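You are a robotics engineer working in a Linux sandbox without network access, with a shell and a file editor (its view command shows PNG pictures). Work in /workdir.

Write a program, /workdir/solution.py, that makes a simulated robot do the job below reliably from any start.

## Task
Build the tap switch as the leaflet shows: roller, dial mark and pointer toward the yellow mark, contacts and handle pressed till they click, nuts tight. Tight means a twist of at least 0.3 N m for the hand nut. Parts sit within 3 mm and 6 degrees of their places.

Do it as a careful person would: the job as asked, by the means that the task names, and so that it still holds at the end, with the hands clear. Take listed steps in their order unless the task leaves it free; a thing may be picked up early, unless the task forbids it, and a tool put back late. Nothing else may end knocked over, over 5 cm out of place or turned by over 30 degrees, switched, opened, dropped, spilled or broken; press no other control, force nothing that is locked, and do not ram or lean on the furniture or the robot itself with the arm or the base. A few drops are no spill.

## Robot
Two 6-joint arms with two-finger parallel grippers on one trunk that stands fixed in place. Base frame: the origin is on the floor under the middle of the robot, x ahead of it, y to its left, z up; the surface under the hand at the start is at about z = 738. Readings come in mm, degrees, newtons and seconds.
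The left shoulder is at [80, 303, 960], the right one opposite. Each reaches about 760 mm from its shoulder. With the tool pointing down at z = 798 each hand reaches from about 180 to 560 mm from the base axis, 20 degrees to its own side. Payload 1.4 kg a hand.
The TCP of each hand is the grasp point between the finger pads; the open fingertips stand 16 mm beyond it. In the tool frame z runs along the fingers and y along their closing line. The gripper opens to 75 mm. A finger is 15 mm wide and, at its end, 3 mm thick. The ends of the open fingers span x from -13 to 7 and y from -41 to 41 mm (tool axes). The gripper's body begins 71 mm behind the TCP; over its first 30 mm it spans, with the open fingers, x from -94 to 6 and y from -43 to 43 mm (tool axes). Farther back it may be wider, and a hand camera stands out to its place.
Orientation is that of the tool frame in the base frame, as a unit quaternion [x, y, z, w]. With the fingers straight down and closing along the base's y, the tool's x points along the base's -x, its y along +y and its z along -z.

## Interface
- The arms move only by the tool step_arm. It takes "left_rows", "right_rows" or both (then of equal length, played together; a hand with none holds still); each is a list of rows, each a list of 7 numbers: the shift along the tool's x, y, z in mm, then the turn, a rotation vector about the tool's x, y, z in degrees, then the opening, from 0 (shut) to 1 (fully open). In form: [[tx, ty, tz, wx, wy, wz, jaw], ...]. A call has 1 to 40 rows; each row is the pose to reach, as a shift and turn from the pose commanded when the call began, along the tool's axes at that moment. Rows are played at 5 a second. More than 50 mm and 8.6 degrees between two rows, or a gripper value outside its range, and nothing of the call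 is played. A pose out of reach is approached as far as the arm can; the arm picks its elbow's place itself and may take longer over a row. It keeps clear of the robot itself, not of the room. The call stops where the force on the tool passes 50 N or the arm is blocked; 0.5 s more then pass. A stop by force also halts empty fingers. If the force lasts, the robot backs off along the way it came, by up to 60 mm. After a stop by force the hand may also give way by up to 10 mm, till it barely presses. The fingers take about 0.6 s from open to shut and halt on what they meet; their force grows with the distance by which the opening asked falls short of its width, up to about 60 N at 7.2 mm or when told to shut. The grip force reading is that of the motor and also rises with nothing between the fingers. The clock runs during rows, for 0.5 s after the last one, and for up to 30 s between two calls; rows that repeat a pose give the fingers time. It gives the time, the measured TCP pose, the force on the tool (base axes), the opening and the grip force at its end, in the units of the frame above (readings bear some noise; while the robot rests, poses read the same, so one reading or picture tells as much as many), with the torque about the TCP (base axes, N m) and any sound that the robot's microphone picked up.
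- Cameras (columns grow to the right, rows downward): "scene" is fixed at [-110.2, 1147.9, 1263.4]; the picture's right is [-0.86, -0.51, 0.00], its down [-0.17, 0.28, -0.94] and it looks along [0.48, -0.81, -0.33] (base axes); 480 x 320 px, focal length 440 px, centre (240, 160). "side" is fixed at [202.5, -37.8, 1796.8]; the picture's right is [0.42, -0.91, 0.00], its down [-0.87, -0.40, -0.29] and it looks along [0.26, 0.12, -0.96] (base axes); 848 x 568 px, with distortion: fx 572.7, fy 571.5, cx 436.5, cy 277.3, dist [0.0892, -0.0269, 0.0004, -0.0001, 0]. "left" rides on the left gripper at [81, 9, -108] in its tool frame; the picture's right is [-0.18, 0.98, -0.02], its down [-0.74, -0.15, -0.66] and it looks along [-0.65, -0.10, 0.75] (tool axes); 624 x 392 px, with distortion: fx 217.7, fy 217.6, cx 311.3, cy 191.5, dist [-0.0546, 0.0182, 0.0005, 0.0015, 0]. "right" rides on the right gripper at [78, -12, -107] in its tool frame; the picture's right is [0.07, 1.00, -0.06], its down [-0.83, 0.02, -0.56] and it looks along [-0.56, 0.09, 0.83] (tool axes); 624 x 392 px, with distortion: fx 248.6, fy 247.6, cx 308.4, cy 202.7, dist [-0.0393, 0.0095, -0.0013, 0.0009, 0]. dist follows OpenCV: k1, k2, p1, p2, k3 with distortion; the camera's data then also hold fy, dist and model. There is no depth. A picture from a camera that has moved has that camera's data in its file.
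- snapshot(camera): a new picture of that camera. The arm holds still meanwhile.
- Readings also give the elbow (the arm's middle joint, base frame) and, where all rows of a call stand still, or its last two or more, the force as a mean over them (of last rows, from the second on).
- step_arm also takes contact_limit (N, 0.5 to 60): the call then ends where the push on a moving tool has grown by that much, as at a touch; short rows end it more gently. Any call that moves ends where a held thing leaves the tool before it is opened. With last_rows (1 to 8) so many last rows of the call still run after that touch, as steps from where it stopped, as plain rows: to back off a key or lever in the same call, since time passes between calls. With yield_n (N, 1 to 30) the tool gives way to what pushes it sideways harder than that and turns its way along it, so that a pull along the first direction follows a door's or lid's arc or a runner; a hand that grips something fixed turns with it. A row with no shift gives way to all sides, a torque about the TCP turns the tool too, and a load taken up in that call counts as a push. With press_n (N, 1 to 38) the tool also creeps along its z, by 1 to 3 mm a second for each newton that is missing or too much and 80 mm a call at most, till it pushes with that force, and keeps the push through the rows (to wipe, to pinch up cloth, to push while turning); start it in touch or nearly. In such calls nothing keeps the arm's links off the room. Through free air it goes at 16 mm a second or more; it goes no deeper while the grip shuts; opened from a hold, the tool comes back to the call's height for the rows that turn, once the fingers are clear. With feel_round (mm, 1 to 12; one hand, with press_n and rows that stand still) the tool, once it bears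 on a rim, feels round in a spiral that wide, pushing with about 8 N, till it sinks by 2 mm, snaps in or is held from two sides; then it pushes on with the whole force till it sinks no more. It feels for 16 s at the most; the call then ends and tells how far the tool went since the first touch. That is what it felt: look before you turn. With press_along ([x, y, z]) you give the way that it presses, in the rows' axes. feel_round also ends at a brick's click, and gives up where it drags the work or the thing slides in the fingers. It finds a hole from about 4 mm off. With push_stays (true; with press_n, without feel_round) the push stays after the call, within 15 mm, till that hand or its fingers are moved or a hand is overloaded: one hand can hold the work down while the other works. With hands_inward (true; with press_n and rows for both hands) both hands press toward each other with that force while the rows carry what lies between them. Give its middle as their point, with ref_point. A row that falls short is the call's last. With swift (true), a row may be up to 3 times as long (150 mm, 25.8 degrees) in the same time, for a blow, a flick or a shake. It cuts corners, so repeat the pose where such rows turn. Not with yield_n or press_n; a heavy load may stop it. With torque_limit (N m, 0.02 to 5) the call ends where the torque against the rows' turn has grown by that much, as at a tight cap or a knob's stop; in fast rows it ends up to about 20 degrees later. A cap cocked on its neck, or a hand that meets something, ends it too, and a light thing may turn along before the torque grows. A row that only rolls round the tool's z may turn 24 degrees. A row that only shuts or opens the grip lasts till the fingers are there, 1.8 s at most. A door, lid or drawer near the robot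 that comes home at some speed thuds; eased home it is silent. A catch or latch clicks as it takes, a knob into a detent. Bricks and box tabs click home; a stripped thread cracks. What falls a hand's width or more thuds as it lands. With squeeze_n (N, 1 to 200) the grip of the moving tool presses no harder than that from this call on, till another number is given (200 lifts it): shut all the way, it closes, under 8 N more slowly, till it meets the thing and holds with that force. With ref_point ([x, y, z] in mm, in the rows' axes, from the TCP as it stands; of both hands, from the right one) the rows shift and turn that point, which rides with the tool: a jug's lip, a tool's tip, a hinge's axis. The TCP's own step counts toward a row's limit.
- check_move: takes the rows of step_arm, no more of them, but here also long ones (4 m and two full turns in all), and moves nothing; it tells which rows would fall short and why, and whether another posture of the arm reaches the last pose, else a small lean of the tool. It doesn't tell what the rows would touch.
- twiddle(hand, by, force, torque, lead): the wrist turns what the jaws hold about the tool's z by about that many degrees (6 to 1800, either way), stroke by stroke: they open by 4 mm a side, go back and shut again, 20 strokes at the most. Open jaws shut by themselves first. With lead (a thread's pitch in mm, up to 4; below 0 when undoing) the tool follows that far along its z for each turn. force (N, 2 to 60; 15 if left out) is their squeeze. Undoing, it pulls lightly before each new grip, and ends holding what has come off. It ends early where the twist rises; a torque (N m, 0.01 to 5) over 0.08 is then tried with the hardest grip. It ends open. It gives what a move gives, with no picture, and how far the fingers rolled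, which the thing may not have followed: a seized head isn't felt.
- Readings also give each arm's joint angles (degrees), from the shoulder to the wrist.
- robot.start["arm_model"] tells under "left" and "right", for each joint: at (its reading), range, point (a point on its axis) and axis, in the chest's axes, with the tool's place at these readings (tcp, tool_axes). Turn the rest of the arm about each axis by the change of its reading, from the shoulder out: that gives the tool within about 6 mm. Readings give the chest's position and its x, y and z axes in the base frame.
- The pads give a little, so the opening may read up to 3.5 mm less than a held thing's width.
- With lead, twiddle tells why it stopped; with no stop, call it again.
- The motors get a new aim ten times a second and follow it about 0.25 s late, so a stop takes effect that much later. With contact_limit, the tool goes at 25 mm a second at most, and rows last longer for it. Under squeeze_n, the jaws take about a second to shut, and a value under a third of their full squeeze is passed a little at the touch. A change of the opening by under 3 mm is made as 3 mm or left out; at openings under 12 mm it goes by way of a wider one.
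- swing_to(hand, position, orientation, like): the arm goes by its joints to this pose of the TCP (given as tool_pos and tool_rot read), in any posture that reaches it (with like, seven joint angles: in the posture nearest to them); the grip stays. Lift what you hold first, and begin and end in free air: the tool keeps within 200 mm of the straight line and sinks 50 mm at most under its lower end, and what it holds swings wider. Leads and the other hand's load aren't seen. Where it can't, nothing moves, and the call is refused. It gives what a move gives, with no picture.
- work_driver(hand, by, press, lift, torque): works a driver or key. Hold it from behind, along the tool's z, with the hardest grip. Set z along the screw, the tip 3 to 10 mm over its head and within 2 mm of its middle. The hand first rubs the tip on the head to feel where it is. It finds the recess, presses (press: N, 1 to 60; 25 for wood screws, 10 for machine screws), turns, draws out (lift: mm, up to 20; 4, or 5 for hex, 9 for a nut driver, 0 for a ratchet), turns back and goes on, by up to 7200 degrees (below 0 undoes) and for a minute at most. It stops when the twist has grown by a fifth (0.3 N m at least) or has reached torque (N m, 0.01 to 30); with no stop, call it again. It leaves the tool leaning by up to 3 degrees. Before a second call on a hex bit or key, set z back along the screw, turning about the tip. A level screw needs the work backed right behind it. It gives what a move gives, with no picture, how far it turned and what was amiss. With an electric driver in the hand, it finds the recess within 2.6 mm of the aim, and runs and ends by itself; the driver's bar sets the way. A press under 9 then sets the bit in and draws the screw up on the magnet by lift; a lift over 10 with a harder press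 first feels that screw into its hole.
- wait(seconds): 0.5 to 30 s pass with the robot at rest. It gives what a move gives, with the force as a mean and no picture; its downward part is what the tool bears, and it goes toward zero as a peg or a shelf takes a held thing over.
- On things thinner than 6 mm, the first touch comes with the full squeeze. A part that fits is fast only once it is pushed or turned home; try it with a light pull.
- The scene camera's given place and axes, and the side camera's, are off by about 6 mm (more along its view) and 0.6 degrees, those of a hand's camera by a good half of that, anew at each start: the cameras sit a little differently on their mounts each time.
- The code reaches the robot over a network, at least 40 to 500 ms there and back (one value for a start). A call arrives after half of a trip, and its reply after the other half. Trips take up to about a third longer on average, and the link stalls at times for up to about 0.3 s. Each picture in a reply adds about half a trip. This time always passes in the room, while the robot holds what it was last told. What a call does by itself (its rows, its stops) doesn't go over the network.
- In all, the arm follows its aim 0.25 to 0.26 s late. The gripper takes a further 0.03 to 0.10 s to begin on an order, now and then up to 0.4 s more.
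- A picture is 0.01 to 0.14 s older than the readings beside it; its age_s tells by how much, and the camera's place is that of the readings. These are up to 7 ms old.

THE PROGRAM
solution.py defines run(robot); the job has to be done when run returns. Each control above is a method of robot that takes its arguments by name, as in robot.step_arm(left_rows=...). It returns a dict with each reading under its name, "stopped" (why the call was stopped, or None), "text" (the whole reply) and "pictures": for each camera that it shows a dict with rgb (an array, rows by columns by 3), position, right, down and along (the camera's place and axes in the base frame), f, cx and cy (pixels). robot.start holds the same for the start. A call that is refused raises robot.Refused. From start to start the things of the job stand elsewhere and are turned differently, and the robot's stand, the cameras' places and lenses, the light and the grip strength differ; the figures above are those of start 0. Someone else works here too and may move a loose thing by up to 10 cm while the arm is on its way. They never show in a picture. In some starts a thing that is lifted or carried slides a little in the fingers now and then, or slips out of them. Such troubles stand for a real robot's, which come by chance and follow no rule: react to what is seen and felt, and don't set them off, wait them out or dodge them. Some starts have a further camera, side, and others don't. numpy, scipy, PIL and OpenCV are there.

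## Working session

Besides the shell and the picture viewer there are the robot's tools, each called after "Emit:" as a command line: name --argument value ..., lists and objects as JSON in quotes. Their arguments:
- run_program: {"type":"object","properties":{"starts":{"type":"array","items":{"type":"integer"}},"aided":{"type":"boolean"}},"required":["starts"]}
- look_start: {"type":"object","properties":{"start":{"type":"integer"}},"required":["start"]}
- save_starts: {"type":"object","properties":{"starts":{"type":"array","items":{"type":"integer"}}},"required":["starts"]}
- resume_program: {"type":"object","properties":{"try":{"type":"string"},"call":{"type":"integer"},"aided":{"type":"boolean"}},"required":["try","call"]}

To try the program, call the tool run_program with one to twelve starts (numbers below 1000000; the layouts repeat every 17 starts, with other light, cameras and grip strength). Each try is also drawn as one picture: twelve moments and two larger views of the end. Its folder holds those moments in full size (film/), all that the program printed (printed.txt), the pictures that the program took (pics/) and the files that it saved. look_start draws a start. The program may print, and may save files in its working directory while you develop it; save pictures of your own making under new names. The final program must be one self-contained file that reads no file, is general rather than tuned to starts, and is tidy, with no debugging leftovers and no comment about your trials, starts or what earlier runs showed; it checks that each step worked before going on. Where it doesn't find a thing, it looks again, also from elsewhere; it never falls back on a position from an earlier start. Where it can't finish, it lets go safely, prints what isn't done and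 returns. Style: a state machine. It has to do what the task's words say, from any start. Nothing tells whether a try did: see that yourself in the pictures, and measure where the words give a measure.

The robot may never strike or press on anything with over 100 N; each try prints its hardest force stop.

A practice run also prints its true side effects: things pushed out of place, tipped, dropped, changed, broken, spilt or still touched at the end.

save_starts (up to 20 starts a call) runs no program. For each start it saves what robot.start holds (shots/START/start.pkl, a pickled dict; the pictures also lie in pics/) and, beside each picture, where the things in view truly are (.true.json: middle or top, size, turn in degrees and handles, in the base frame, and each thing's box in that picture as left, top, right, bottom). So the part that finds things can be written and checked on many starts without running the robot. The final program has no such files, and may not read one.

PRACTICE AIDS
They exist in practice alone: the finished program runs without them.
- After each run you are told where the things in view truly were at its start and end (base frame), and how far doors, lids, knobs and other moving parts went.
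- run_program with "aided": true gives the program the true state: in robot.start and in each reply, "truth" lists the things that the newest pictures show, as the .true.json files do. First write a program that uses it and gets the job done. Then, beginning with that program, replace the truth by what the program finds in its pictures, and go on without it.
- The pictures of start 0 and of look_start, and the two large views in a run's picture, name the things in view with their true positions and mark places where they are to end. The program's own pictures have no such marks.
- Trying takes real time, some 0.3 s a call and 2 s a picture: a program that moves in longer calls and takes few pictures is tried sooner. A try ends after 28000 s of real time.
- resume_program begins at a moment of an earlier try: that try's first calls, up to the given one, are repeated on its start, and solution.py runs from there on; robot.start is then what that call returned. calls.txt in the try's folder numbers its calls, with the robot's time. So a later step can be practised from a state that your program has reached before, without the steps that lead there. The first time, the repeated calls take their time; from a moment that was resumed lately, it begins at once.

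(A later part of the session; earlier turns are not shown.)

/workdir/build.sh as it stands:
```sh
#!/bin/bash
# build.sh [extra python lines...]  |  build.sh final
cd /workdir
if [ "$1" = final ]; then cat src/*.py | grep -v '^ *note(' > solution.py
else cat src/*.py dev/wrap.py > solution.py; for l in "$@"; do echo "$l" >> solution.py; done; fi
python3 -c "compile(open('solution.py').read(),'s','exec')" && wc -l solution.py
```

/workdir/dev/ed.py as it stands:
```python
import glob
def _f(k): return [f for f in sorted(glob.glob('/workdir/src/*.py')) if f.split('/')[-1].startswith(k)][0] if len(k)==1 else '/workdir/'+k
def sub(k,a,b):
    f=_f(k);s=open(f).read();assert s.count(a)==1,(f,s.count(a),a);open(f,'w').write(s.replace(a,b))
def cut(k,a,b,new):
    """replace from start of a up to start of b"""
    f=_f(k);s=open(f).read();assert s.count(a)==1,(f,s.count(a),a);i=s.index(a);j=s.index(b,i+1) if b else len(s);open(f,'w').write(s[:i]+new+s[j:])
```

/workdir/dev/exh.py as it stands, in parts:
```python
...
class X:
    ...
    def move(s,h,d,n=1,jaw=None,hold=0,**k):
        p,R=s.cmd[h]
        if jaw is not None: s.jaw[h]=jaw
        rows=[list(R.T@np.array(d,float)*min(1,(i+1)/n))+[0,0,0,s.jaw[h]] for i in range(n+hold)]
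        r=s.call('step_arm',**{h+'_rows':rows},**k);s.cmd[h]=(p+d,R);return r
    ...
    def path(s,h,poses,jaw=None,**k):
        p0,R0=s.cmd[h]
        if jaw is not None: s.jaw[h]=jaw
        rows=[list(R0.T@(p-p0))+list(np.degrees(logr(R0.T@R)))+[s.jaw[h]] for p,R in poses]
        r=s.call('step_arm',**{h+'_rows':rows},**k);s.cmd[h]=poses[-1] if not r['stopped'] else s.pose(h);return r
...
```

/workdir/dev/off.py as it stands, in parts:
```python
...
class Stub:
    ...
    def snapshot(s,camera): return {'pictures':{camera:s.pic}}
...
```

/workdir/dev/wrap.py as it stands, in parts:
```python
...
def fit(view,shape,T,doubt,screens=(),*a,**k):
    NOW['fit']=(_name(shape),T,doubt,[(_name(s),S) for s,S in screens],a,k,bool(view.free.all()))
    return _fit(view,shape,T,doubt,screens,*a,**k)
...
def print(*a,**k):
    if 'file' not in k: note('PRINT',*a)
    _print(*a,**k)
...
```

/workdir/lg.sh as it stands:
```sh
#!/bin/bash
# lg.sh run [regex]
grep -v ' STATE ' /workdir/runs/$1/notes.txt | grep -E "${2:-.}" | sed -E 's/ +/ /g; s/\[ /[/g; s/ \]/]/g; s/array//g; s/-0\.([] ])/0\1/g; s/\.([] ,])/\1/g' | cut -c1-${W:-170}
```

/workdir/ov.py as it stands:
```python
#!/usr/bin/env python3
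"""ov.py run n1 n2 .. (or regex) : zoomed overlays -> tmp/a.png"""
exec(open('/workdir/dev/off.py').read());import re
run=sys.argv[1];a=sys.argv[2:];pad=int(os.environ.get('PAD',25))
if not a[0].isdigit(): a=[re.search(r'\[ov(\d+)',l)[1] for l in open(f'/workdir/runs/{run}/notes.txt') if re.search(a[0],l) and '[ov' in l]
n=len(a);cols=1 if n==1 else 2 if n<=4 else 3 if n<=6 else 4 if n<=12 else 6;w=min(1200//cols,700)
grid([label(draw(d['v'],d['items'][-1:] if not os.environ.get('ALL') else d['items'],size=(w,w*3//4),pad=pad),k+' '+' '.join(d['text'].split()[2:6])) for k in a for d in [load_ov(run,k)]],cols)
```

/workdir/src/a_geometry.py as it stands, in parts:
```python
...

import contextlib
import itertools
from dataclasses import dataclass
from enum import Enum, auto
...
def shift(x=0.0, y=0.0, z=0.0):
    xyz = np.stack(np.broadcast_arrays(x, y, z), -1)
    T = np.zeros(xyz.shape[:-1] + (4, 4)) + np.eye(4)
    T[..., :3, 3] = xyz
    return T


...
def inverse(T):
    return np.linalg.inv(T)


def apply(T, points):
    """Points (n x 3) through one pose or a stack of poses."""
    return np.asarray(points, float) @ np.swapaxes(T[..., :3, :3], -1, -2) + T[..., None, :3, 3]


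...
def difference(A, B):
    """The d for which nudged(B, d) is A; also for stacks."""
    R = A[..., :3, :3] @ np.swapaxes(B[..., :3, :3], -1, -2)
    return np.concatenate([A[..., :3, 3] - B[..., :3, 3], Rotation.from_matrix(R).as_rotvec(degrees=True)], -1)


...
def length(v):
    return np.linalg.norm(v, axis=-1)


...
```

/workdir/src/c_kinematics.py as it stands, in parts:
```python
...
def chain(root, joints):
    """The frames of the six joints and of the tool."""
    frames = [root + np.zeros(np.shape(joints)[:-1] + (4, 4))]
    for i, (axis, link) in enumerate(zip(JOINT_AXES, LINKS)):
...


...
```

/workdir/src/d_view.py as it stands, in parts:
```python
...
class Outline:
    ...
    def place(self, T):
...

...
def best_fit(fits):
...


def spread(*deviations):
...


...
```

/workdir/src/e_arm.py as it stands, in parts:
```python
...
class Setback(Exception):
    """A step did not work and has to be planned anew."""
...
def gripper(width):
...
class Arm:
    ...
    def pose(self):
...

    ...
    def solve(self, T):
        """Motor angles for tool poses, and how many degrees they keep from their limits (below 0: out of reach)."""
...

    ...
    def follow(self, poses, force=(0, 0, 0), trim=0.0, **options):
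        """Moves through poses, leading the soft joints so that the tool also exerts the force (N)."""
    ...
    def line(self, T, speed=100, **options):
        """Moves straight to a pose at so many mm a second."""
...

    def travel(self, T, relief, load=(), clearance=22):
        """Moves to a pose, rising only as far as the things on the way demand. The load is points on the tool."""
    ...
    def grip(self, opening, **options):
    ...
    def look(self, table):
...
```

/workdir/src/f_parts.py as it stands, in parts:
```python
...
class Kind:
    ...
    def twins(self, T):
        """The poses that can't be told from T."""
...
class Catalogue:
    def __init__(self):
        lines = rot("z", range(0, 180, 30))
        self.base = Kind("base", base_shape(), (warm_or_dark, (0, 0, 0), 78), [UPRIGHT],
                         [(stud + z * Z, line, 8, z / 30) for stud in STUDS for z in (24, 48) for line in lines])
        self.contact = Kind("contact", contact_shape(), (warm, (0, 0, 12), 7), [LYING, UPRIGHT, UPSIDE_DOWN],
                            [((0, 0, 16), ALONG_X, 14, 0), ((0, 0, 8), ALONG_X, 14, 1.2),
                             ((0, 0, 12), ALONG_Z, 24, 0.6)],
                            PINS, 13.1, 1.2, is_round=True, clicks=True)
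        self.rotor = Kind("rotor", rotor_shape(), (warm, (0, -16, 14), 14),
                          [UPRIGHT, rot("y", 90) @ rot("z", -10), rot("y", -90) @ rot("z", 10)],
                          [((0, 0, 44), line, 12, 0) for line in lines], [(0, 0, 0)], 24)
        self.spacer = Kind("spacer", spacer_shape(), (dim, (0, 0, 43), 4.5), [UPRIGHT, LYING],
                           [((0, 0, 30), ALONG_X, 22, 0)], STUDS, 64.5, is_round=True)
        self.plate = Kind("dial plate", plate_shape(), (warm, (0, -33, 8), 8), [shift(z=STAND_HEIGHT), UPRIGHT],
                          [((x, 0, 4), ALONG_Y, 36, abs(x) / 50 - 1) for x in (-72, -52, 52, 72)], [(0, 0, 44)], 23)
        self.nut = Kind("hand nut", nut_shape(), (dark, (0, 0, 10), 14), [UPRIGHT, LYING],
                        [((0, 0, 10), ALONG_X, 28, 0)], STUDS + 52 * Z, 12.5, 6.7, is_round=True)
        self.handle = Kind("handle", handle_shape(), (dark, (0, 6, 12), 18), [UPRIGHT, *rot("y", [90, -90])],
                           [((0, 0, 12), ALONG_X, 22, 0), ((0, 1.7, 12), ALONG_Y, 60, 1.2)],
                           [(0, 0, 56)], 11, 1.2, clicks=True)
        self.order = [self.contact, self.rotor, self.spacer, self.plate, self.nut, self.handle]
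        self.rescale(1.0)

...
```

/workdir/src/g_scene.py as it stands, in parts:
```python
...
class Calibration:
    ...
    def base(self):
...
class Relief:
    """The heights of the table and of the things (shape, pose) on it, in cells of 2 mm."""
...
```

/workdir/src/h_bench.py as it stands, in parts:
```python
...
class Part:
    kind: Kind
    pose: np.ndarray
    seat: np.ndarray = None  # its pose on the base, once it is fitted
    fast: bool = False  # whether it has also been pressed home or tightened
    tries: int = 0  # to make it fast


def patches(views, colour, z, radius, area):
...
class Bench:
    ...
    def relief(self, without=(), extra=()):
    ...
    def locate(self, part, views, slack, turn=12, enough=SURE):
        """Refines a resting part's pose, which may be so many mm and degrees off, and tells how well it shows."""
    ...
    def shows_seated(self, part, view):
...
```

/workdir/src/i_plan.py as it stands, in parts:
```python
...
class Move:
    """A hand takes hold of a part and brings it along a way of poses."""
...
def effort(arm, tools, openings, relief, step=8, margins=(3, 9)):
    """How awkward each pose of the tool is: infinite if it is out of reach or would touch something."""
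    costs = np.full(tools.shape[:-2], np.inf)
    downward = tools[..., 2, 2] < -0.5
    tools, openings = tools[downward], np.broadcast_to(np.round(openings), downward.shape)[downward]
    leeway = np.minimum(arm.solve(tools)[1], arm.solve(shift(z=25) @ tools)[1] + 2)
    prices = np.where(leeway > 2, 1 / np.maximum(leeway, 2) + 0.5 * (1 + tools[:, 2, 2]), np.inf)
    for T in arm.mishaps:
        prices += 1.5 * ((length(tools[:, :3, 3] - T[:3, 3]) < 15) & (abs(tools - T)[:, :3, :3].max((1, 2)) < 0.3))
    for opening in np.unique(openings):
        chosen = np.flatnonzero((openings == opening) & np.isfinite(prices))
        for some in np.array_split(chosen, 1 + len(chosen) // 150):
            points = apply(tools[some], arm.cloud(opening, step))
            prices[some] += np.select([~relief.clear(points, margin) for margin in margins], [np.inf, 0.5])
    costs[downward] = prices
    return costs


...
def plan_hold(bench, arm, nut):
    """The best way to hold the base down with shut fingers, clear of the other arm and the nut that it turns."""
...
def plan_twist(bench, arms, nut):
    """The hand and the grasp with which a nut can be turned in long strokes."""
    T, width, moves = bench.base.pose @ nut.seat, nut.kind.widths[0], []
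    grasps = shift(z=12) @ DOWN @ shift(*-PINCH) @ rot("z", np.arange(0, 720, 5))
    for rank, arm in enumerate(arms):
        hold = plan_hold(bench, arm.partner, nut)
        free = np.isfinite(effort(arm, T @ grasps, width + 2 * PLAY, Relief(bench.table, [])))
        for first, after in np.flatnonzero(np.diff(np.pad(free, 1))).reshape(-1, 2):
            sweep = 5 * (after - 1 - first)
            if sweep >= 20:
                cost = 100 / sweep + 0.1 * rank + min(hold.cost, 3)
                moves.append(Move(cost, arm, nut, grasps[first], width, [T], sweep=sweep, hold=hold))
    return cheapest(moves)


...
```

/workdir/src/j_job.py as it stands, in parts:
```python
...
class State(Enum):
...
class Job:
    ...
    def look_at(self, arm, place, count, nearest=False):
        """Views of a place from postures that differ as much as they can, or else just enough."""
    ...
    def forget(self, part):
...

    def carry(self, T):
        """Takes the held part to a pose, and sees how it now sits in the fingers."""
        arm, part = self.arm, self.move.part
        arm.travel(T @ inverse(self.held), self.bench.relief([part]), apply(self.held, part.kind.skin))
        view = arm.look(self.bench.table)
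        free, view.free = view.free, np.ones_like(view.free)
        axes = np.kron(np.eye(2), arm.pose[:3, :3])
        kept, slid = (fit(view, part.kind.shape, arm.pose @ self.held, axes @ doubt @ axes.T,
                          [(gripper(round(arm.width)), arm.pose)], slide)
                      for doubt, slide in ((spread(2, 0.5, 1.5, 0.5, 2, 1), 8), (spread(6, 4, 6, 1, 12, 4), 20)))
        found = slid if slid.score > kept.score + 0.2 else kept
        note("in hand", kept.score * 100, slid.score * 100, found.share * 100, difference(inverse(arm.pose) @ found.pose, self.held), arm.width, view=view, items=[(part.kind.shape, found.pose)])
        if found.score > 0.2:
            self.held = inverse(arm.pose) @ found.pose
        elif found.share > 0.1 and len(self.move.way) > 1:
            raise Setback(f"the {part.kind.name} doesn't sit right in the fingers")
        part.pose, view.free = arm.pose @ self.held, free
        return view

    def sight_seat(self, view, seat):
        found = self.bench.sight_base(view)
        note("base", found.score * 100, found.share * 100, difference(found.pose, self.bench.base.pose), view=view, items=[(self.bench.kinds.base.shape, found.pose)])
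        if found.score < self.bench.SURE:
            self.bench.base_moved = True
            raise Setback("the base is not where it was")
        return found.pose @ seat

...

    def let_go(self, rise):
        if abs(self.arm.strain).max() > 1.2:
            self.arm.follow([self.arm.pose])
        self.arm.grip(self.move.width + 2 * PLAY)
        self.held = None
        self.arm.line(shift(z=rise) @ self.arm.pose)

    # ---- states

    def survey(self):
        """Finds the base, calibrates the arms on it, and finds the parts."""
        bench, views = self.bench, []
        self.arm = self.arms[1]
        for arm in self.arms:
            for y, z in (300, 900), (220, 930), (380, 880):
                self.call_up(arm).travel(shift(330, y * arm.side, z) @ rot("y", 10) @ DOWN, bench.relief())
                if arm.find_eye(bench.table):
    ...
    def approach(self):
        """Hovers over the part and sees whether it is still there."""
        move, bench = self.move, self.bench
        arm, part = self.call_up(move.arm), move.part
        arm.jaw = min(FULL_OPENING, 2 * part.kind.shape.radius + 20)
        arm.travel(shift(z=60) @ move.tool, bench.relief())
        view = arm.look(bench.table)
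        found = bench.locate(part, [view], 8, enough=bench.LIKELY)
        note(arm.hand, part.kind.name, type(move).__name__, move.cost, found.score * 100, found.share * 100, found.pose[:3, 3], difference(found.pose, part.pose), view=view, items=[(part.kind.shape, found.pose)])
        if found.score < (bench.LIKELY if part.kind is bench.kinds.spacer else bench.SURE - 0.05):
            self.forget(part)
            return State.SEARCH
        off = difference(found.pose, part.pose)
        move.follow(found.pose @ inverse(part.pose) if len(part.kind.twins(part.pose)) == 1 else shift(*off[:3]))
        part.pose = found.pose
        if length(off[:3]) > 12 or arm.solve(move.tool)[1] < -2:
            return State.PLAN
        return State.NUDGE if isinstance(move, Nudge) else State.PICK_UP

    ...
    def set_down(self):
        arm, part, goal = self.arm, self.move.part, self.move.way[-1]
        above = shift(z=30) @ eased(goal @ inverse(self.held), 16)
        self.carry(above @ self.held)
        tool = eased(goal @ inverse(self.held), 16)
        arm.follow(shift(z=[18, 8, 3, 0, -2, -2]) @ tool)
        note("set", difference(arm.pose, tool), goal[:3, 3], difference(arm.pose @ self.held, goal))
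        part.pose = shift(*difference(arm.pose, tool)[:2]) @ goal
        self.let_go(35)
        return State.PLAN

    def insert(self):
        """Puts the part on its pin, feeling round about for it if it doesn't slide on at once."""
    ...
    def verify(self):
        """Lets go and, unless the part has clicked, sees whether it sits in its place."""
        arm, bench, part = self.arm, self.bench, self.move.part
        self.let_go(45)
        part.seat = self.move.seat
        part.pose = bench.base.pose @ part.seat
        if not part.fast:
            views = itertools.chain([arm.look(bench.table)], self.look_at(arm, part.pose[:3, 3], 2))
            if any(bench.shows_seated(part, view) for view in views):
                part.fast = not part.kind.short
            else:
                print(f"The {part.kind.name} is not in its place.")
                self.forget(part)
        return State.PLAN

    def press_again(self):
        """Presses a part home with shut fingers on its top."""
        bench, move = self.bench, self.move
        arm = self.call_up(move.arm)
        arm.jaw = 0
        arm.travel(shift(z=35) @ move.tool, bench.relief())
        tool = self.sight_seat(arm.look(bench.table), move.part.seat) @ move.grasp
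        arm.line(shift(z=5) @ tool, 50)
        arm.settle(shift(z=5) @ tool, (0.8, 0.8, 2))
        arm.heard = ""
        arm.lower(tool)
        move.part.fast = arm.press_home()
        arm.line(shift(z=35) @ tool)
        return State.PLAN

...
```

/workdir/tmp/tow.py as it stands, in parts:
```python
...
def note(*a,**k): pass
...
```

Emit:
resume_program --try "029_start72" --call 60

```text
start 72: the program ran to its end; ended at 138 s after 11 calls; force stops 0; side effects: ts rotor is still touched; picture: runs/030_start72/film.png
truly, at the start (base frame, mm): tap switch base middle [394.0, 123.0, 788.0], turned -177.0 degrees; rotor middle [347.0, -30.0, 775.0], turned 84.0 degrees; spacer middle [331.0, 308.0, 764.0], turned 76.0 degrees; spacer middle [512.0, 289.0, 764.0], turned -120.0 degrees; dial plate middle [675.0, -143.0, 760.0], turned -84.0 degrees; fixed contact middle [439.0, 278.0, 749.0], turned 173.0 degrees; fixed contact middle [581.0, 174.0, 749.0], turned -136.0 degrees; fixed contact middle [635.0, 142.0, 749.0], turned 3.0 degrees; fixed contact middle [386.0, 470.0, 749.0], turned 163.0 degrees; fixed contact middle [510.0, -135.0, 749.0], turned 110.0 degrees; fixed contact middle [553.0, 373.0, 749.0], turned 52.0 degrees; hand nut middle [497.0, 363.0, 751.0], turned 36.0 degrees; hand nut middle [682.0, 497.0, 751.0], turned 148.0 degrees; pointer handle middle [565.0, 86.0, 754.0], turned 68.0 degrees
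truly, at the end (base frame, mm): tap switch base middle [394.0, 123.0, 788.0], turned -177.0 degrees; rotor middle [262.0, -150.0, 825.0], turned 168.0 degrees; spacer middle [331.0, 308.0, 764.0], turned 76.0 degrees; spacer middle [512.0, 289.0, 764.0], turned -120.0 degrees; dial plate middle [675.0, -143.0, 760.0], turned -84.0 degrees; fixed contact middle [439.0, 278.0, 749.0], turned 173.0 degrees; fixed contact middle [581.0, 174.0, 749.0], turned -136.0 degrees; fixed contact middle [635.0, 142.0, 749.0], turned 3.0 degrees; fixed contact middle [386.0, 470.0, 749.0], turned 163.0 degrees; fixed contact middle [510.0, -135.0, 749.0], turned 110.0 degrees; fixed contact middle [553.0, 373.0, 749.0], turned 52.0 degrees; hand nut middle [497.0, 363.0, 751.0], turned 36.0 degrees; hand nut middle [682.0, 497.0, 751.0], turned 148.0 degrees; pointer handle middle [565.0, 86.0, 754.0], turned 68.0 degrees
[251.1, -145.6, 800.1] 25.5 [0.7, 0.0, -0.2]
[250.8, -146.0, 808.0] 25.5 [-0.8, -0.5, -0.7]
[250.3, -146.4, 816.0] 25.5 [-0.8, 0.1, -1.1]
[249.3, -146.8, 828.0] 25.5 [2.5, 1.8, -2.3]
[249.5, -147.9, 848.2] 25.5 [0.5, -1.0, -2.5]
```

View /workdir/tmp/r72.png

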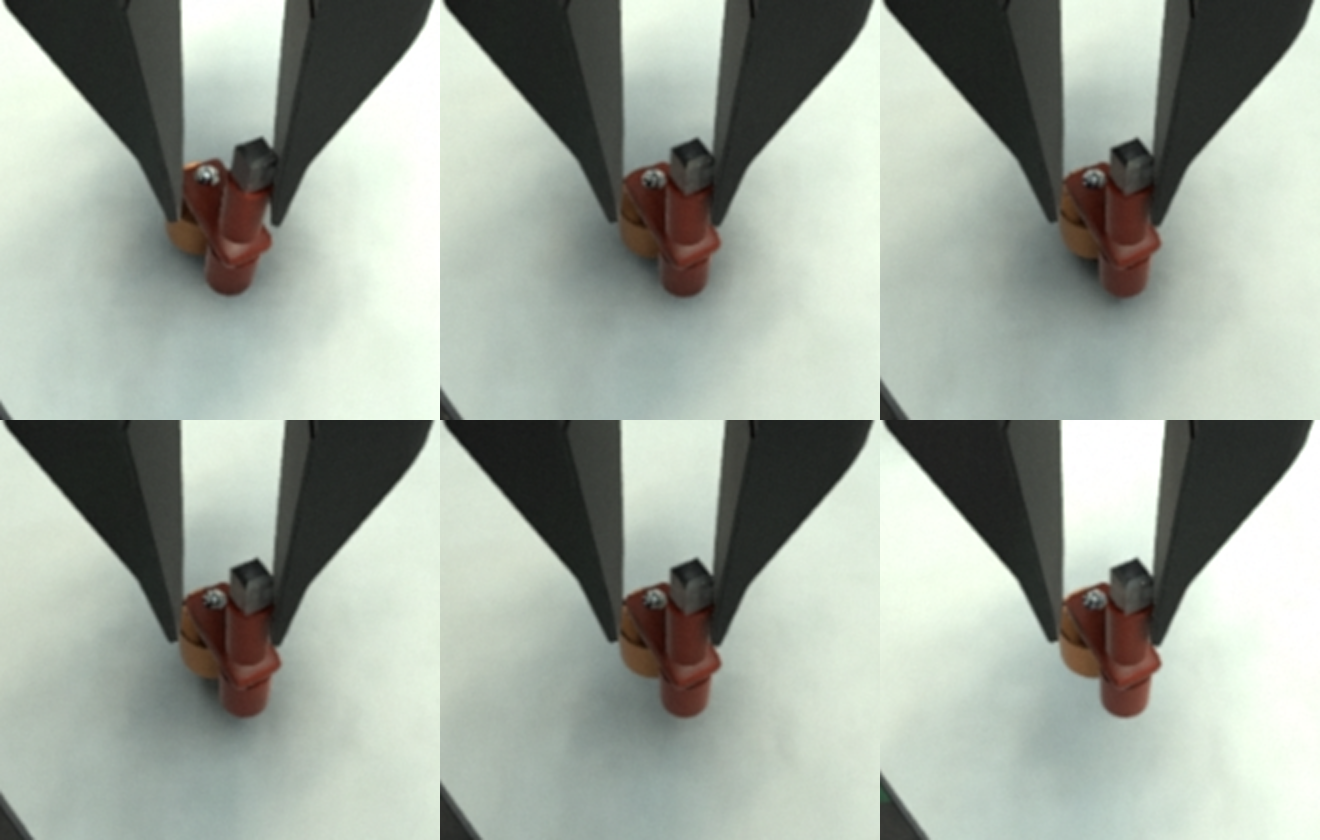

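```bash
cd /workdir && cat > solution.py <<'E'
import cv2,numpy as np
def run(robot):
    ims=[]
    def snap():
        im=robot.snapshot(camera='right')['pictures']['right']['rgb'][::-1,::-1,::-1]
        ims.append(cv2.resize(im[150:350,200:420],None,fx=1.5,fy=1.5,interpolation=cv2.INTER_CUBIC))
    def go(x=0,y=0,z=0,w=26,n=2,**k):
        r=robot.step_arm(right_rows=[[x,y,z,0,0,0,w/75]]*n,**k);print(r['right_tool_pos'],r['right_width'],r['right_wrist_force'],r['stopped'])
    go(z=-35);snap()
    go(z=20);go(z=13);snap()
    go(w=0,squeeze_n=10);snap()
    go(w=26);snap()
    go(z=-15);snap()
    go(z=-20);snap()
    cv2.imwrite('/workdir/tmp/r72.png',np.vstack([np.hstack(ims[:3]),np.hstack(ims[3:])]))
E
```

```text
(no output)
```

Emit:
resume_program --try "029_start72" --call 60

```text
start 72: the program ran to its end; ended at 141 s after 13 calls; force stops 0; side effects: the hand isn't clear of ts rotor; picture: runs/031_start72/film.png
truly, at the start (base frame, mm): tap switch base middle [394.0, 123.0, 788.0], turned -177.0 degrees; rotor middle [347.0, -30.0, 775.0], turned 84.0 degrees; spacer middle [331.0, 308.0, 764.0], turned 76.0 degrees; spacer middle [512.0, 289.0, 764.0], turned -120.0 degrees; dial plate middle [675.0, -143.0, 760.0], turned -84.0 degrees; fixed contact middle [439.0, 278.0, 749.0], turned 173.0 degrees; fixed contact middle [581.0, 174.0, 749.0], turned -136.0 degrees; fixed contact middle [635.0, 142.0, 749.0], turned 3.0 degrees; fixed contact middle [386.0, 470.0, 749.0], turned 163.0 degrees; fixed contact middle [510.0, -135.0, 749.0], turned 110.0 degrees; fixed contact middle [553.0, 373.0, 749.0], turned 52.0 degrees; hand nut middle [497.0, 363.0, 751.0], turned 36.0 degrees; hand nut middle [682.0,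 497.0, 751.0], turned 148.0 degrees; pointer handle middle [565.0, 86.0, 754.0], turned 68.0 degrees
truly, at the end (base frame, mm): tap switch base middle [394.0, 123.0, 788.0], turned -177.0 degrees; rotor middle [264.0, -149.0, 775.0], turned 167.0 degrees; spacer middle [331.0, 308.0, 764.0], turned 76.0 degrees; spacer middle [512.0, 289.0, 764.0], turned -120.0 degrees; dial plate middle [675.0, -143.0, 760.0], turned -84.0 degrees; fixed contact middle [439.0, 278.0, 749.0], turned 173.0 degrees; fixed contact middle [581.0, 174.0, 749.0], turned -136.0 degrees; fixed contact middle [635.0, 142.0, 749.0], turned 3.0 degrees; fixed contact middle [386.0, 470.0, 749.0], turned 163.0 degrees; fixed contact middle [510.0, -135.0, 749.0], turned 110.0 degrees; fixed contact middle [553.0, 373.0, 749.0], turned 52.0 degrees; hand nut middle [497.0, 363.0, 751.0], turned 36.0 degrees; hand nut middle [682.0, 497.0, 751.0], turned 148.0 degrees; pointer handle middle [565.0, 86.0, 754.0], turned 68.0 degrees
[250.8, -146.5, 826.6] 25.5 [-0.9, -0.4, 0.1] None
[253.1, -144.4, 809.4] 25.5 [0.4, -0.7, -0.2] None
[252.1, -144.1, 798.3] 25.5 [-0.2, 0.2, 2.9] None
[252.3, -144.7, 798.0] 11.8 [-0.1, 0.7, 2.1] None
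[252.3, -144.6, 798.0] 25.9 [0.1, 0.6, 0.5] None
[251.1, -146.7, 809.5] 25.9 [-0.7, -0.1, -1.1] None
[252.2, -147.1, 829.4] 25.9 [0.2, -0.5, -0.1] None
```

View /workdir/tmp/r72.png

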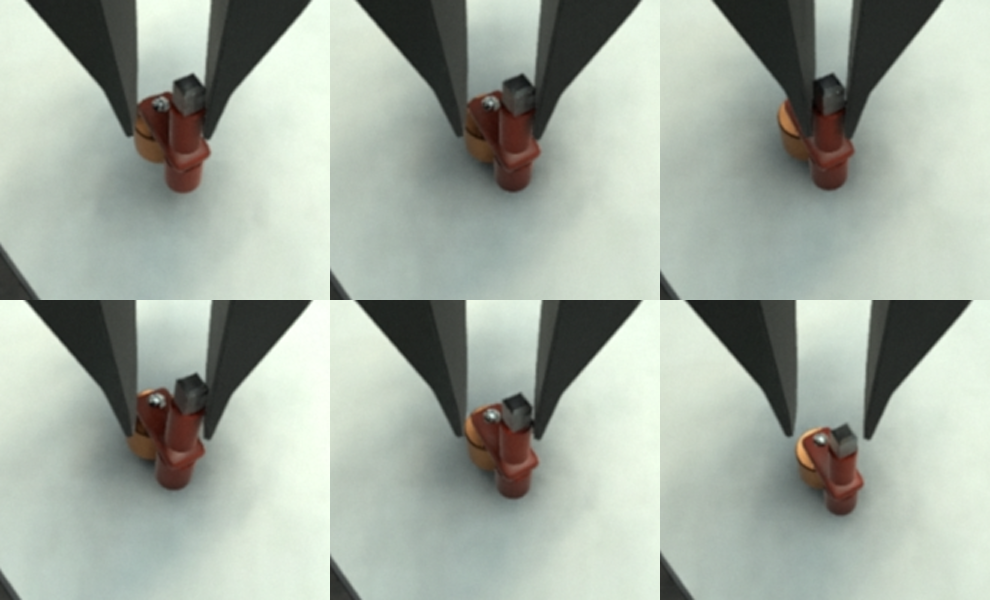

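```bash
cd /workdir && W=150 ./lg.sh 029_start70 'Move|Nudge|towed|calibrated|PRINT|contact \[' | awk 'NR<=4 || (NR>=20 && NR<=38)'; W=150 ./lg.sh 029_start70 | tail -3
```

```text
51 96s calibrated 20 19 102.2 732.9 [525.7 -70.4 -109] [-1.5 3.1 0.5 0 -1.2 -0.2 -0.1 1.5 0.2 2.1 -0.6 -3 1.8 0.6 -1.5 0.1 0.1 -0.1] [1.5 -3.1 0.7 0 -
51 96s contact [(1.23, ([607, 87, 740]), 0.0), (1.21, ([412, 10, 740]), -0.0), (1.21, ([506, 265, 740]), -0.0), (1.21, ([607, 87, 740]), 0.0), (1.18, 
51 96s contact [(1.19, ([553, 221, 740]), 0.0), (1.19, ([553, 221, 740]), -0.0)]
76 141s contact [(1.01, ([464, 366, 740]), 0.0)]
284 593s left contact Move 2.7 91.8 100.0 [431.8 266.7 739.9] [-2.2 -1.4 0 0 0 0.7] [ov25]
294 616s left contact Move 1.5 91.4 100.0 [324.3 128.7 743.1] [0.6 0.7 0 0 0 -0.1] [ov27]
304 636s left contact Move 0.1 90.1 100.0 [283.3 238.8 736.2] [2.5 1.6 0 0 0 -5.6] [ov29]
320 664s left contact Move 2.7 84.4 100.0 [440 373 739.9] [-2.1 -9.3 0 0 0 0.4] [ov32]
330 691s right contact Move 1.6 90.1 100.0 [474.7 83.8 743.1] [1 1.6 0 0 0 0.2] [ov34]
339 709s right contact Move 0.1 85.6 100.0 [273.8 -147.7 736.2] [3 1.1 0 0 0 7.7] [ov36]
354 738s right contact Move 3.1 62.6 100.0 [612 75.8 739.9] [27.2 5.5 0 0 0 -0.1] [ov39]
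357 749s left contact Move 3.6 35.9 100.0 [592.8 69 739.9] [-19.1 -6.7 0 0 0 0.7] [ov40]
361 756s contact [(1.21, ([606, 85, 743]), 0.0)]
364 771s right contact Move 1.7 75.7 100.0 [601.7 73.5 743.1] [-4.7 -11.7 0 0 0 -179.9] [ov41]
367 782s left contact Move 3.6 90.6 100.0 [587.3 70.2 743.1] [-14.4 -3.3 0 0 0 0.2] [ov42]
370 793s right contact Move 3.1 66.3 100.0 [608 73.6 743.1] [20.7 3.3 0 0 0 -0.8] [ov43]
373 805s left contact Move 3.6 90.5 100.0 [586.9 70.4 743.1] [-21.1 -3.2 0 0 0 0.8] [ov44]
376 816s right contact Move 3.1 66.3 100.0 [605.7 75.1 743.1] [18.9 4.7 0 0 0 -0.3] [ov45]
379 828s left contact Move 3.6 87.7 100.0 [586.8 70.2 743.1] [-19 -4.9 0 0 0 0.3] [ov46]
382 839s right contact Move 3.1 66.3 100.0 [608.4 73 743.1] [21.6 2.8 0 0 0 -0.7] [ov47]
385 850s left contact Move 3.6 90.6 100.0 [586.6 70.9 743.1] [-21.8 -2.1 0 0 0 0.4] [ov48]
388 861s right contact Move 3.1 66.1 100.0 [608.8 73.6 743.1] [22.2 2.7 0 0 0 -0.4] [ov49]
391 873s left contact Move 3.6 90.8 100.0 [587 70.4 743.1] [-21.8 -3.2 0 0 0 0.5] [ov50]
508 1308s right contact Move 3.1 68.0 100.0 [606.7 72.8 743.1] [19.6 2.8 0 0 0 -0.7] [ov89]
511 1319s left contact Move 3.6 90.6 100.0 [587 70.7 743.1] [-19.8 -2.2 0 0 0 0.8] [ov90]
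511 1319s cpu 75.9 MB 205
```

```bash
cd /workdir && W=260 ./lg.sh 029_start70 'calibrated' | tail -1; ./ov.py 029_start70 43 44; python3 - <<'E'
import cv2,pickle,numpy as np,sys
np.set_printoptions(precision=2,suppress=True)
for k in (43,44):
    d=pickle.load(open(f'/workdir/runs/029_start70/ov/{k}.pkl','rb'));v=d['view'];T=d['items'][0][1]
    mid=T[:3,3]+12*T[:3,2];r=mid-v['pose'][:3,3]
    print(v['hand'],'joints',v['joints'],'tool',v['tool'][:3,3],v['tool'][:3,2],'eye',v['pose'][:3,3],'mid',mid,'ray',r/np.linalg.norm(r))
E
```

```text
193 403s calibrated 8 8 101.6 736.2 [298.6 -0.6 156.2] [-2.2 0.3 1.5 0.1 -1.3 0 0 1.1 0.7 1.9 -0.8 -2.9 0.8 0.2 -0.9 0.1 0.2 0] [2.2 -0.3 -1 -0.1 -1.2 -0.2 -0.1 1.2 0.3 4.8 -1.7 -2.9 0.9 0 -0.7 -0.1 -0.2 0]
right joints [35.6 67.9 45.2 16.6  4.2  1.6] tool [590.93  79.35 812.4 ] [ 0.56  0.44 -0.71] eye [488.32  -7.33 829.32] mid [617.54  80.8  743.13] ray [ 0.72  0.49 -0.48]
left joints [-16.2  57.3  66.2  15.  -24.6  30.5] tool [613.5   85.27 810.47] [ 0.42 -0.56 -0.71] eye [542.56 195.96 827.16] mid [596.34  77.75 743.13] ray [ 0.35 -0.76 -0.54]
```

View /workdir/tmp/a.png

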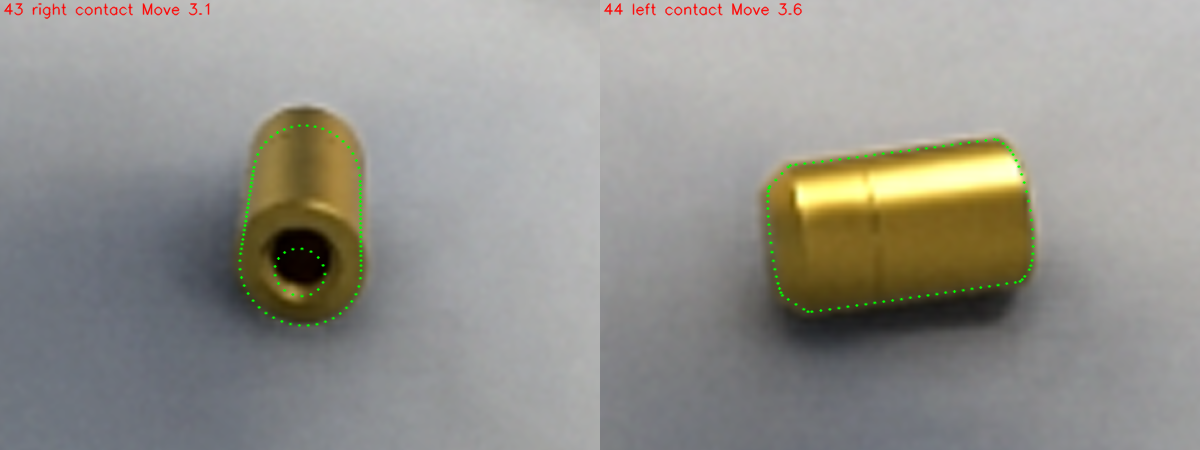

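```bash
cd /workdir && for s in 74 84 81; do grep -B1 "out of reach" runs/029_start$s/texts.txt | cut -c1-330; done; W=130 ./lg.sh 029_start81 'hold|PRINT|held'
```

```text
121 272.6 step_arm {'right_rows': 3} [283.9, 24.6, 804.5] 7.7 [17.5, -8.1, -3.3]   {}
122 274.0 step_arm {'right_rows': 3} [266.9, 32.3, 804.8] 7.7 [15.0, -6.5, 0.5]  right hand out of reach, approached as far as the arm can: row 3 (row 3: the arm would meet the robot's body; short by 7.0 mm and 0.0 degrees) {'right hand out of reach, approached as far as the arm can': "row 3 (row 3: the arm would meet the robot'
133 300.4 step_arm {'right_rows': 3} [261.9, 13.8, 798.1] 8.1 [10.8, 6.6, 2.1]   {}
134 301.6 step_arm {'right_rows': 3} [246.8, 6.3, 798.1] 8.1 [12.5, 7.1, 1.6]  right hand out of reach, approached as far as the arm can: row 3 (row 3: the arm would meet the robot's body; short by 6.0 mm and 1.0 degrees) {'right hand out of reach, approached as far as the arm can': "row 3 (row 3: the arm would meet the robot's 
461 1023.6 step_arm {'left_rows': 2} [266.8, -12.5, 841.0] 39.8 [0.3, -0.2, 0.2]   {}
462 1024.5 step_arm {'left_rows': 3} [266.9, -12.3, 850.9] 39.8 [0.0, 1.1, -1.3]  left hand out of reach, approached as far as the arm can: row 1 (row 1: the arm would meet the other arm; short by 4.0 mm and 0.0 degrees) {'left hand out of reach, approached as far as the arm can': 'row 1 (row 1: the arm would meet the other arm;
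406 853s hold 1.7 [-0.3 0.5 -0.8 406 -59.6 781]
409 861s holding [0.3 -0.5 1.6 -0.5 0.1 0.3]
462 1024s held [0.8 -1.9 1.2 -0.4 0.1 0]
465 1031s PRINT TIGHTEN: the left arm fell short of its aim
498 1095s hold 1.8 [0.2 -0.6 -0.8 264.3 35.8 781]
501 1103s holding [0.4 -0.2 1.5 -0.7 -1.6 -0.3]
554 1268s held [2.8 -0.4 1.2 -0.7 -2.2 0.2]
```

```bash
cd /workdir && python3 - <<'E'
import sys
sys.path.insert(0,'dev')
from ed import *
sub('a','import contextlib\n','import contextlib\nimport copy\n')
sub('h','''    tries: int = 0  # to make it fast
''','''    tries: int = 0  # to make it fast
    surprises: int = 0  # how often in a row a hand has seen it away from where it was thought to lie
''')
sub('f','''[((0, 0, 44), line, 12, 0) for line in lines], [(0, 0, 0)], 24)''','''[((0, 0, 44), line, 12, abs(line[0, 0] * line[0, 1])) for line in lines], [(0, 0, 0)], 24)''')
sub('f','''        self.rotor = Kind(''','''        # The pads had best lie along the flats of the rotor's square, whose corners can catch on them.
        self.rotor = Kind(''')
sub('i','''    for T in arm.mishaps:
        prices += 1.5 * ((length(tools[:, :3, 3] - T[:3, 3]) < 15) & (abs(tools - T)[:, :3, :3].max((1, 2)) < 0.3))
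''','''    mishaps = sum((length(tools[:, :3, 3] - T[:3, 3]) < 15) & (abs(tools - T)[:, :3, :3].max((1, 2)) < 0.3)
                  for T in arm.mishaps)
    prices += np.where(mishaps < 3, 1.5 * mishaps, np.inf)
''')
sub('i','''        hold = plan_hold(bench, arm.partner, nut)
        free = np.isfinite(effort(arm, T @ grasps, width + 2 * PLAY, Relief(bench.table, [])))
        for first, after in np.flatnonzero(np.diff(np.pad(free, 1))).reshape(-1, 2):
''','''        hold = plan_hold(bench, arm.partner, nut) if nut.tries < 3 else Move(np.inf)
        costs = effort(arm, T @ grasps, width + 2 * PLAY, Relief(bench.table, []))
        for first, after in np.flatnonzero(np.diff(np.pad(costs < np.inf, 1))).reshape(-1, 2):
''')
sub('i','''cost = 100 / sweep + 0.1 * rank + min(hold.cost, 3)''','''cost = 100 / sweep + 0.1 * rank + min(hold.cost, 3) + np.floor(costs[first])''')
cut('j','    def carry(self, T):','    def sight_seat(','''    def sight_held(self, view, held, doubt, slide):
        """Looks for the part between the fingers, at about a pose in the tool's frame."""
        arm, view = self.arm, copy.copy(view)
        view.free, axes = np.ones_like(view.free), np.kron(np.eye(2), arm.pose[:3, :3])
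        fingers = [(gripper(round(arm.width)), arm.pose)]
        return fit(view, self.move.part.kind.shape, arm.pose @ held, axes @ doubt @ axes.T, fingers, slide)

    def carry(self, T):
        """Takes the held part to a pose, and sees how it now sits in the fingers."""
        arm, part = self.arm, self.move.part
        arm.travel(T @ inverse(self.held), self.bench.relief([part]), apply(self.held, part.kind.skin))
        view = arm.look(self.bench.table)
        kept = self.sight_held(view, self.held, spread(2, 0.5, 1.5, 0.5, 2, 1), 8)
        slid = self.sight_held(view, self.held, spread(6, 4, 6, 1, 12, 4), 20)
        found = slid if slid.score > kept.score + 0.2 else kept
        note("in hand", kept.score * 100, slid.score * 100, found.share * 100, difference(inverse(arm.pose) @ found.pose, self.held), arm.width, view=view, items=[(part.kind.shape, found.pose)])
        if found.score > 0.2:
            self.held = inverse(arm.pose) @ found.pose
        elif found.share > 0.1 and len(self.move.way) > 1:
            raise Setback(f"the {part.kind.name} doesn't sit right in the fingers")
        part.pose = arm.pose @ self.held
        return view

''')
sub('j','''    # ---- states
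''','''    def release(self, rise):
        """Lets go of the part and makes sure that it stays behind."""
        part, held = self.move.part, self.held
        self.let_go(rise)
        view = self.arm.look(self.bench.table)
        hanging = best_fit(self.sight_held(view, shift(y=y) @ held, spread(2, 2, 2, 4, 4, 4), 8) for y in (-PLAY, PLAY))
        note("cling", part.kind.name, hanging.score * 100, hanging.share * 100, self.bench.locate(part, [view], 6).score * 100, view=view, items=[(part.kind.shape, hanging.pose)])
        if hanging.score > self.bench.SURE and hanging.score > self.bench.locate(part, [view], 6).score + 0.15:
            self.held = held
            raise Setback(f"the {part.kind.name} clings to a finger")
        return view

    # ---- states
''')
sub('j','''        self.let_go(35)
''','''        self.release(35)
''')
cut('j','        self.let_go(45)\n','            if any(bench.shows_seated','''        part.pose = bench.base.pose @ self.move.seat
        view = self.let_go(45) if part.fast else self.release(45)
        part.seat = self.move.seat
        if not part.fast:
            views = itertools.chain([view], self.look_at(arm, part.pose[:3, 3], 2))
''')
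cut('j','        off = difference(found.pose, part.pose)\n','        return State.NUDGE','''        off, planned = difference(found.pose, part.pose), move.tool
        move.follow(found.pose @ inverse(part.pose) if len(part.kind.twins(part.pose)) == 1 else shift(*off[:3]))
        part.pose = found.pose
        if length(off[:3]) > 12 + 5 * part.surprises or arm.solve(move.tool)[1] < -2:
            arm.mishaps.append(planned)
            part.surprises += 1
            return State.PLAN
        part.surprises = 0
''')
E
./build.sh "RESUME=('029_start72',51)" "STOP=lambda job: job.patience<108"; ls runs/029_start72/st runs/029_start70/st | sort -n | tr '\n' ' ' | cut -c1-300
```

```text
1932 solution.py
 runs/029_start70/st: runs/029_start72/st: 51.pkl 51.pkl 61.pkl 76.pkl 88.pkl 93.pkl 98.pkl 99.pkl 124.pkl 128.pkl 130.pkl 155.pkl 160.pkl 162.pkl 187.pkl 193.pkl 194.pkl 209.pkl 219.pkl 219.pkl 226.pkl 229.pkl 245.pkl 251.pkl 257.pkl 258.pkl 267.pkl 281.pkl 283.pkl 290.pkl 292.pkl 302.pkl 315.pkl 3
```

```bash
cd /workdir && python3 - <<'E'
import sys
sys.path.insert(0,'dev')
from ed import *
cut('j','        view = self.let_go(45) if','    def press_again','''        if part.fast:
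            part.seat = self.move.seat
            self.let_go(45)
            return State.PLAN
        views = itertools.chain([self.release(45)], self.look_at(arm, part.pose[:3, 3], 2))
        part.seat = self.move.seat
        if any(bench.shows_seated(part, view) for view in views):
            part.fast = not part.kind.short
        else:
            print(f"The {part.kind.name} is not in its place.")
            self.forget(part)
        return State.PLAN

''')
E
./build.sh "RESUME=('029_start72',51)" "STOP=lambda job: job.patience<113" "
_ap=Job.approach
def _first(s):
    Job.approach=_ap;m=s.move;a=s.call_up(m.arm) if s.arm is m.arm else m.arm;s.arm=a;a.jaw=26;a.relax()
    T=pickle.load(open('/workdir/runs/029_start72/ov/2.pkl','rb'));s.held=inverse(T['view']['tool'])@T['items'][0][1]
    m.part.pose=a.pose@s.held;s.release(35);return State.PLAN
Job.approach=_first"
```

```text
1941 solution.py
```

Emit:
resume_program --try "029_start72" --call 60

```text
start 72: the program ran to its end; ended at 318 s after 90 calls; force stops 0; side effects: the hand isn't clear of ts contact2; picture: runs/032_start72/film.png
truly, at the start (base frame, mm): tap switch base middle [394.0, 123.0, 788.0], turned -177.0 degrees; rotor middle [347.0, -30.0, 775.0], turned 84.0 degrees; spacer middle [331.0, 308.0, 764.0], turned 76.0 degrees; spacer middle [512.0, 289.0, 764.0], turned -120.0 degrees; dial plate middle [675.0, -143.0, 760.0], turned -84.0 degrees; fixed contact middle [439.0, 278.0, 749.0], turned 173.0 degrees; fixed contact middle [581.0, 174.0, 749.0], turned -136.0 degrees; fixed contact middle [635.0, 142.0, 749.0], turned 3.0 degrees; fixed contact middle [386.0, 470.0, 749.0], turned 163.0 degrees; fixed contact middle [510.0, -135.0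, 749.0], turned 110.0 degrees; fixed contact middle [553.0, 373.0, 749.0], turned 52.0 degrees; hand nut middle [497.0, 363.0, 751.0], turned 36.0 degrees; hand nut middle [682.0, 497.0, 751.0], turned 148.0 degrees; pointer handle middle [565.0, 86.0, 754.0], turned 68.0 degrees
truly, at the end (base frame, mm): tap switch base middle [318.0, 1.0, 788.0], turned -41.0 degrees; rotor middle [226.0, -224.0, 754.0], turned -176.0 degrees; spacer middle [331.0, 308.0, 764.0], turned 76.0 degrees; spacer middle [512.0, 289.0, 764.0], turned -120.0 degrees; dial plate middle [675.0, -143.0, 760.0], turned -84.0 degrees; fixed contact middle [439.0, 278.0, 749.0], turned 173.0 degrees; fixed contact middle [581.0, 174.0, 749.0], turned -136.0 degrees; fixed contact middle [358.0, 150.0, 754.0], turned 68.0 degrees; fixed contact middle [386.0, 470.0, 749.0], turned 163.0 degrees; fixed contact middle [510.0, -135.0, 749.0], turned 110.0 degrees; fixed contact middle [553.0, 373.0, 749.0], turned 52.0 degrees; hand nut middle [497.0, 363.0, 751.0], turned 36.0 degrees; hand nut middle [682.0, 497.0, 751.0], turned 148.0 degrees; pointer handle middle [565.0, 86.0, 754.0], turned 68.0 degrees; leaflet middle [800.0, 224.0, 866.0], turned -85.0 degrees
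APPROACH: the rotor clings to a finger
```

```bash
cd /workdir && W=140 ./lg.sh 032_start72 | head -30
```

```text
58 137s cling rotor 77.8 71.9 23.6 [ov1]
58 137s PRINT APPROACH: the rotor clings to a finger
65 148s rotor [(0.72, ([235, -194, 750]), 0.0), (0.58, ([248, -210, 741]), 1.0), (0.42, ([246, -194, 750]), 0.0)]
69 158s base 90.7 81.2 [0.5 0.5 -0.8 0.1 0.1 0.1] [ov2]
78 171s towed 12.6 [-8.8 2.5 -2.2 1 1.9 0.5] 7.8 [325 0] -119.8
98 220s base [315.9 2.7] 82.5 [268.5 16 769.7] [5 44.7] [True True]
98 220s calibrated 8 8 99.8 743.7 [266.1 14.1 -78.1] [-11 0.5 1.4 -0.1 -1 -0.7 -0.3 1 -0.2 -3.8 0.3 -1.4 0.5 0 -0.8 0.1 0.1 0] [11 -0.5 -2.8
100 232s base 86.0 78.2 [-0.3 0.6 -1.5 -0.2 0.1 0.1] [ov3]
109 245s towed 7.5 [-1.9 -6.3 0.3 -1.5 0 -0.1] 7.0 [325 0] -42.8
129 294s base [323.1 -6.6] 86.2 [320.5 -4.9 772.2] [54 4.9] [True True]
129 294s calibrated 8 8 99.9 743.0 [319.3 -5.7 -42.4] [-11.1 0.4 1.2 -0.2 -1 -0.7 -0.3 0.9 -0.1 -3.9 0.3 -1.4 0.5 0 -0.8 0.1 0.1 0] [11.1 -0
129 294s refresh hand nut 49.5 100.0 [1.1 -5.2 0 0 0 -0.8]
131 302s left contact Move 1.6 89.6 100.0 [656.4 134.1 748.2] [3.6 1.6 0 0 0 -1.2] [ov4]
132 305s down [-0.4 0.6 2.8 0.1 0 0.1]
135 308s gripped 12.9 14.0 [1.4 -0.4 3.1 0.1 -0.5 0.1]
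137 313s in hand 62.2 90.4 67.8 [2.6 -1.2 -2.3 0.3 6.9 3.1] 12.9 [ov5]
138 316s set [-0.5 -0.1 0.1 0 -0.1 0] [360 140 743] [-0.3 0.2 0.1 1.3 -0.8 -0.1]
141 318s cling contact 20.5 100.0 90.7 [ov6]
141 318s cpu 11.1 MB 155
```

```bash
cd /workdir && awk '$1>=52 && $1<=64' runs/032_start72/texts.txt | cut -c1-260; ./ov.py 032_start72 1
```

```text
52 131.7 wait {'seconds': 0.5} [253.1, -144.0, 797.8] 25.5 [0.3, 0.7, 3.3]   {}
55 134.2 swing_to {'hand': 'right', 'position': array([ 253.1, -144. ,  797.8]), 'orientation': array([-0.4,  0.9,  0. ,  0. ])} [252.4, -143.6, 798.4] 25.5 [0.0, -0.3, -0.1]   {}
56 135.3 step_arm {'right_rows': 2} [252.6, -143.8, 798.3] 25.5 [0.1, -0.3, 1.3]   {}
57 136.6 step_arm {'right_rows': 3} [252.6, -144.0, 831.9] 25.5 [1.6, -0.5, -1.1]   {}
59 138.6 step_arm {'right_rows': 2} [253.3, -144.3, 833.1] 0.0 [0.6, -0.1, 0.7]   {}
60 139.9 step_arm {'right_rows': 2} [252.8, -144.5, 833.1] 14.1 [-0.1, 0.2, -0.7]   {}
61 141.4 step_arm {'right_rows': 4} [253.2, -146.4, 878.0] 14.1 [0.2, 0.5, 0.5]   {}
62 143.7 step_arm {'right_rows': 8} [288.6, -132.7, 937.9] 75.1 [-0.8, -0.9, -0.4]   {}
64 148.1 step_arm {'right_rows': 17} [312.0, -219.5, 924.7] 75.1 [0.8, 0.5, -0.6]   {}
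```

```bash
cd /workdir && python3 - <<'E'
import sys
sys.path.insert(0,'dev')
from ed import *
cut('j','    def release(self','    # ---- states','''    def release(self, rise):
        """Lets go of the part and gives a view of it. If it clings to a finger, it is put back and let go anew."""
        arm, bench, part = self.arm, self.bench, self.move.part
        tool, hanging = arm.pose, shift(y=[-PLAY, PLAY]) @ self.held
        for _ in range(4):
            self.let_go(rise)
            view = arm.look(bench.table)
            found = best_fit(self.sight_held(view, T, spread(2, 2, 2, 4, 4, 4), 8) for T in hanging)
            note("cling", part.kind.name, found.score * 100, found.share * 100, bench.locate(part, [view], 6).score * 100, view=view, items=[(part.kind.shape, found.pose)])
            if found.score < bench.SURE or found.score < bench.locate(part, [view], 6).score + 0.15:
                return view
            arm.line(tool, 40)
            arm.grip(0, squeeze_n=10)
        raise Setback(f"the {part.kind.name} clings to a finger")

''')
E
./build.sh "RESUME=('029_start72',51)" "STOP=lambda job: job.patience<120" "
_ap=Job.approach
def _first(s):
    Job.approach=_ap;m=s.move;a=s.call_up(m.arm) if s.arm is m.arm else m.arm;s.arm=a;a.jaw=26;a.relax()
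    T=pickle.load(open('/workdir/runs/029_start72/ov/2.pkl','rb'));s.held=inverse(T['view']['tool'])@T['items'][0][1]
    m.part.pose=a.pose@s.held;s.release(35);return State.PLAN
Job.approach=_first"
```

```text
1944 solution.py
```

Emit:
resume_program --try "029_start72" --call 60

```text
start 72: the program ran to its end; ended at 144 s after 12 calls; force stops 0; side effects: the hand isn't clear of ts rotor; picture: runs/033_start72/film.png
truly, at the start (base frame, mm): tap switch base middle [394.0, 123.0, 788.0], turned -177.0 degrees; rotor middle [347.0, -30.0, 775.0], turned 84.0 degrees; spacer middle [331.0, 308.0, 764.0], turned 76.0 degrees; spacer middle [512.0, 289.0, 764.0], turned -120.0 degrees; dial plate middle [675.0, -143.0, 760.0], turned -84.0 degrees; fixed contact middle [439.0, 278.0, 749.0], turned 173.0 degrees; fixed contact middle [581.0, 174.0, 749.0], turned -136.0 degrees; fixed contact middle [635.0, 142.0, 749.0], turned 3.0 degrees; fixed contact middle [386.0, 470.0, 749.0], turned 163.0 degrees; fixed contact middle [510.0, -135.0, 749.0], turned 110.0 degrees; fixed contact middle [553.0, 373.0, 749.0], turned 52.0 degrees; hand nut middle [497.0, 363.0, 751.0], turned 36.0 degrees; hand nut middle [682.0, 497.0, 751.0], turned 148.0 degrees; pointer handle middle [565.0, 86.0, 754.0], turned 68.0 degrees
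truly, at the end (base frame, mm): tap switch base middle [394.0, 123.0, 788.0], turned -177.0 degrees; rotor middle [258.0, -140.0, 775.0], turned 167.0 degrees; spacer middle [331.0, 308.0, 764.0], turned 76.0 degrees; spacer middle [512.0, 289.0, 764.0], turned -120.0 degrees; dial plate middle [675.0, -143.0, 760.0], turned -84.0 degrees; fixed contact middle [439.0, 278.0, 749.0], turned 173.0 degrees; fixed contact middle [581.0, 174.0, 749.0], turned -136.0 degrees; fixed contact middle [635.0, 142.0, 749.0], turned 3.0 degrees; fixed contact middle [386.0, 470.0, 749.0], turned 163.0 degrees; fixed contact middle [510.0, -135.0, 749.0], turned 110.0 degrees; fixed contact middle [553.0, 373.0, 749.0], turned 52.0 degrees; hand nut middle [497.0, 363.0, 751.0], turned 36.0 degrees; hand nut middle [682.0, 497.0, 751.0], turned 148.0 degrees; pointer handle middle [565.0, 86.0, 754.0], turned 68.0 degrees
```

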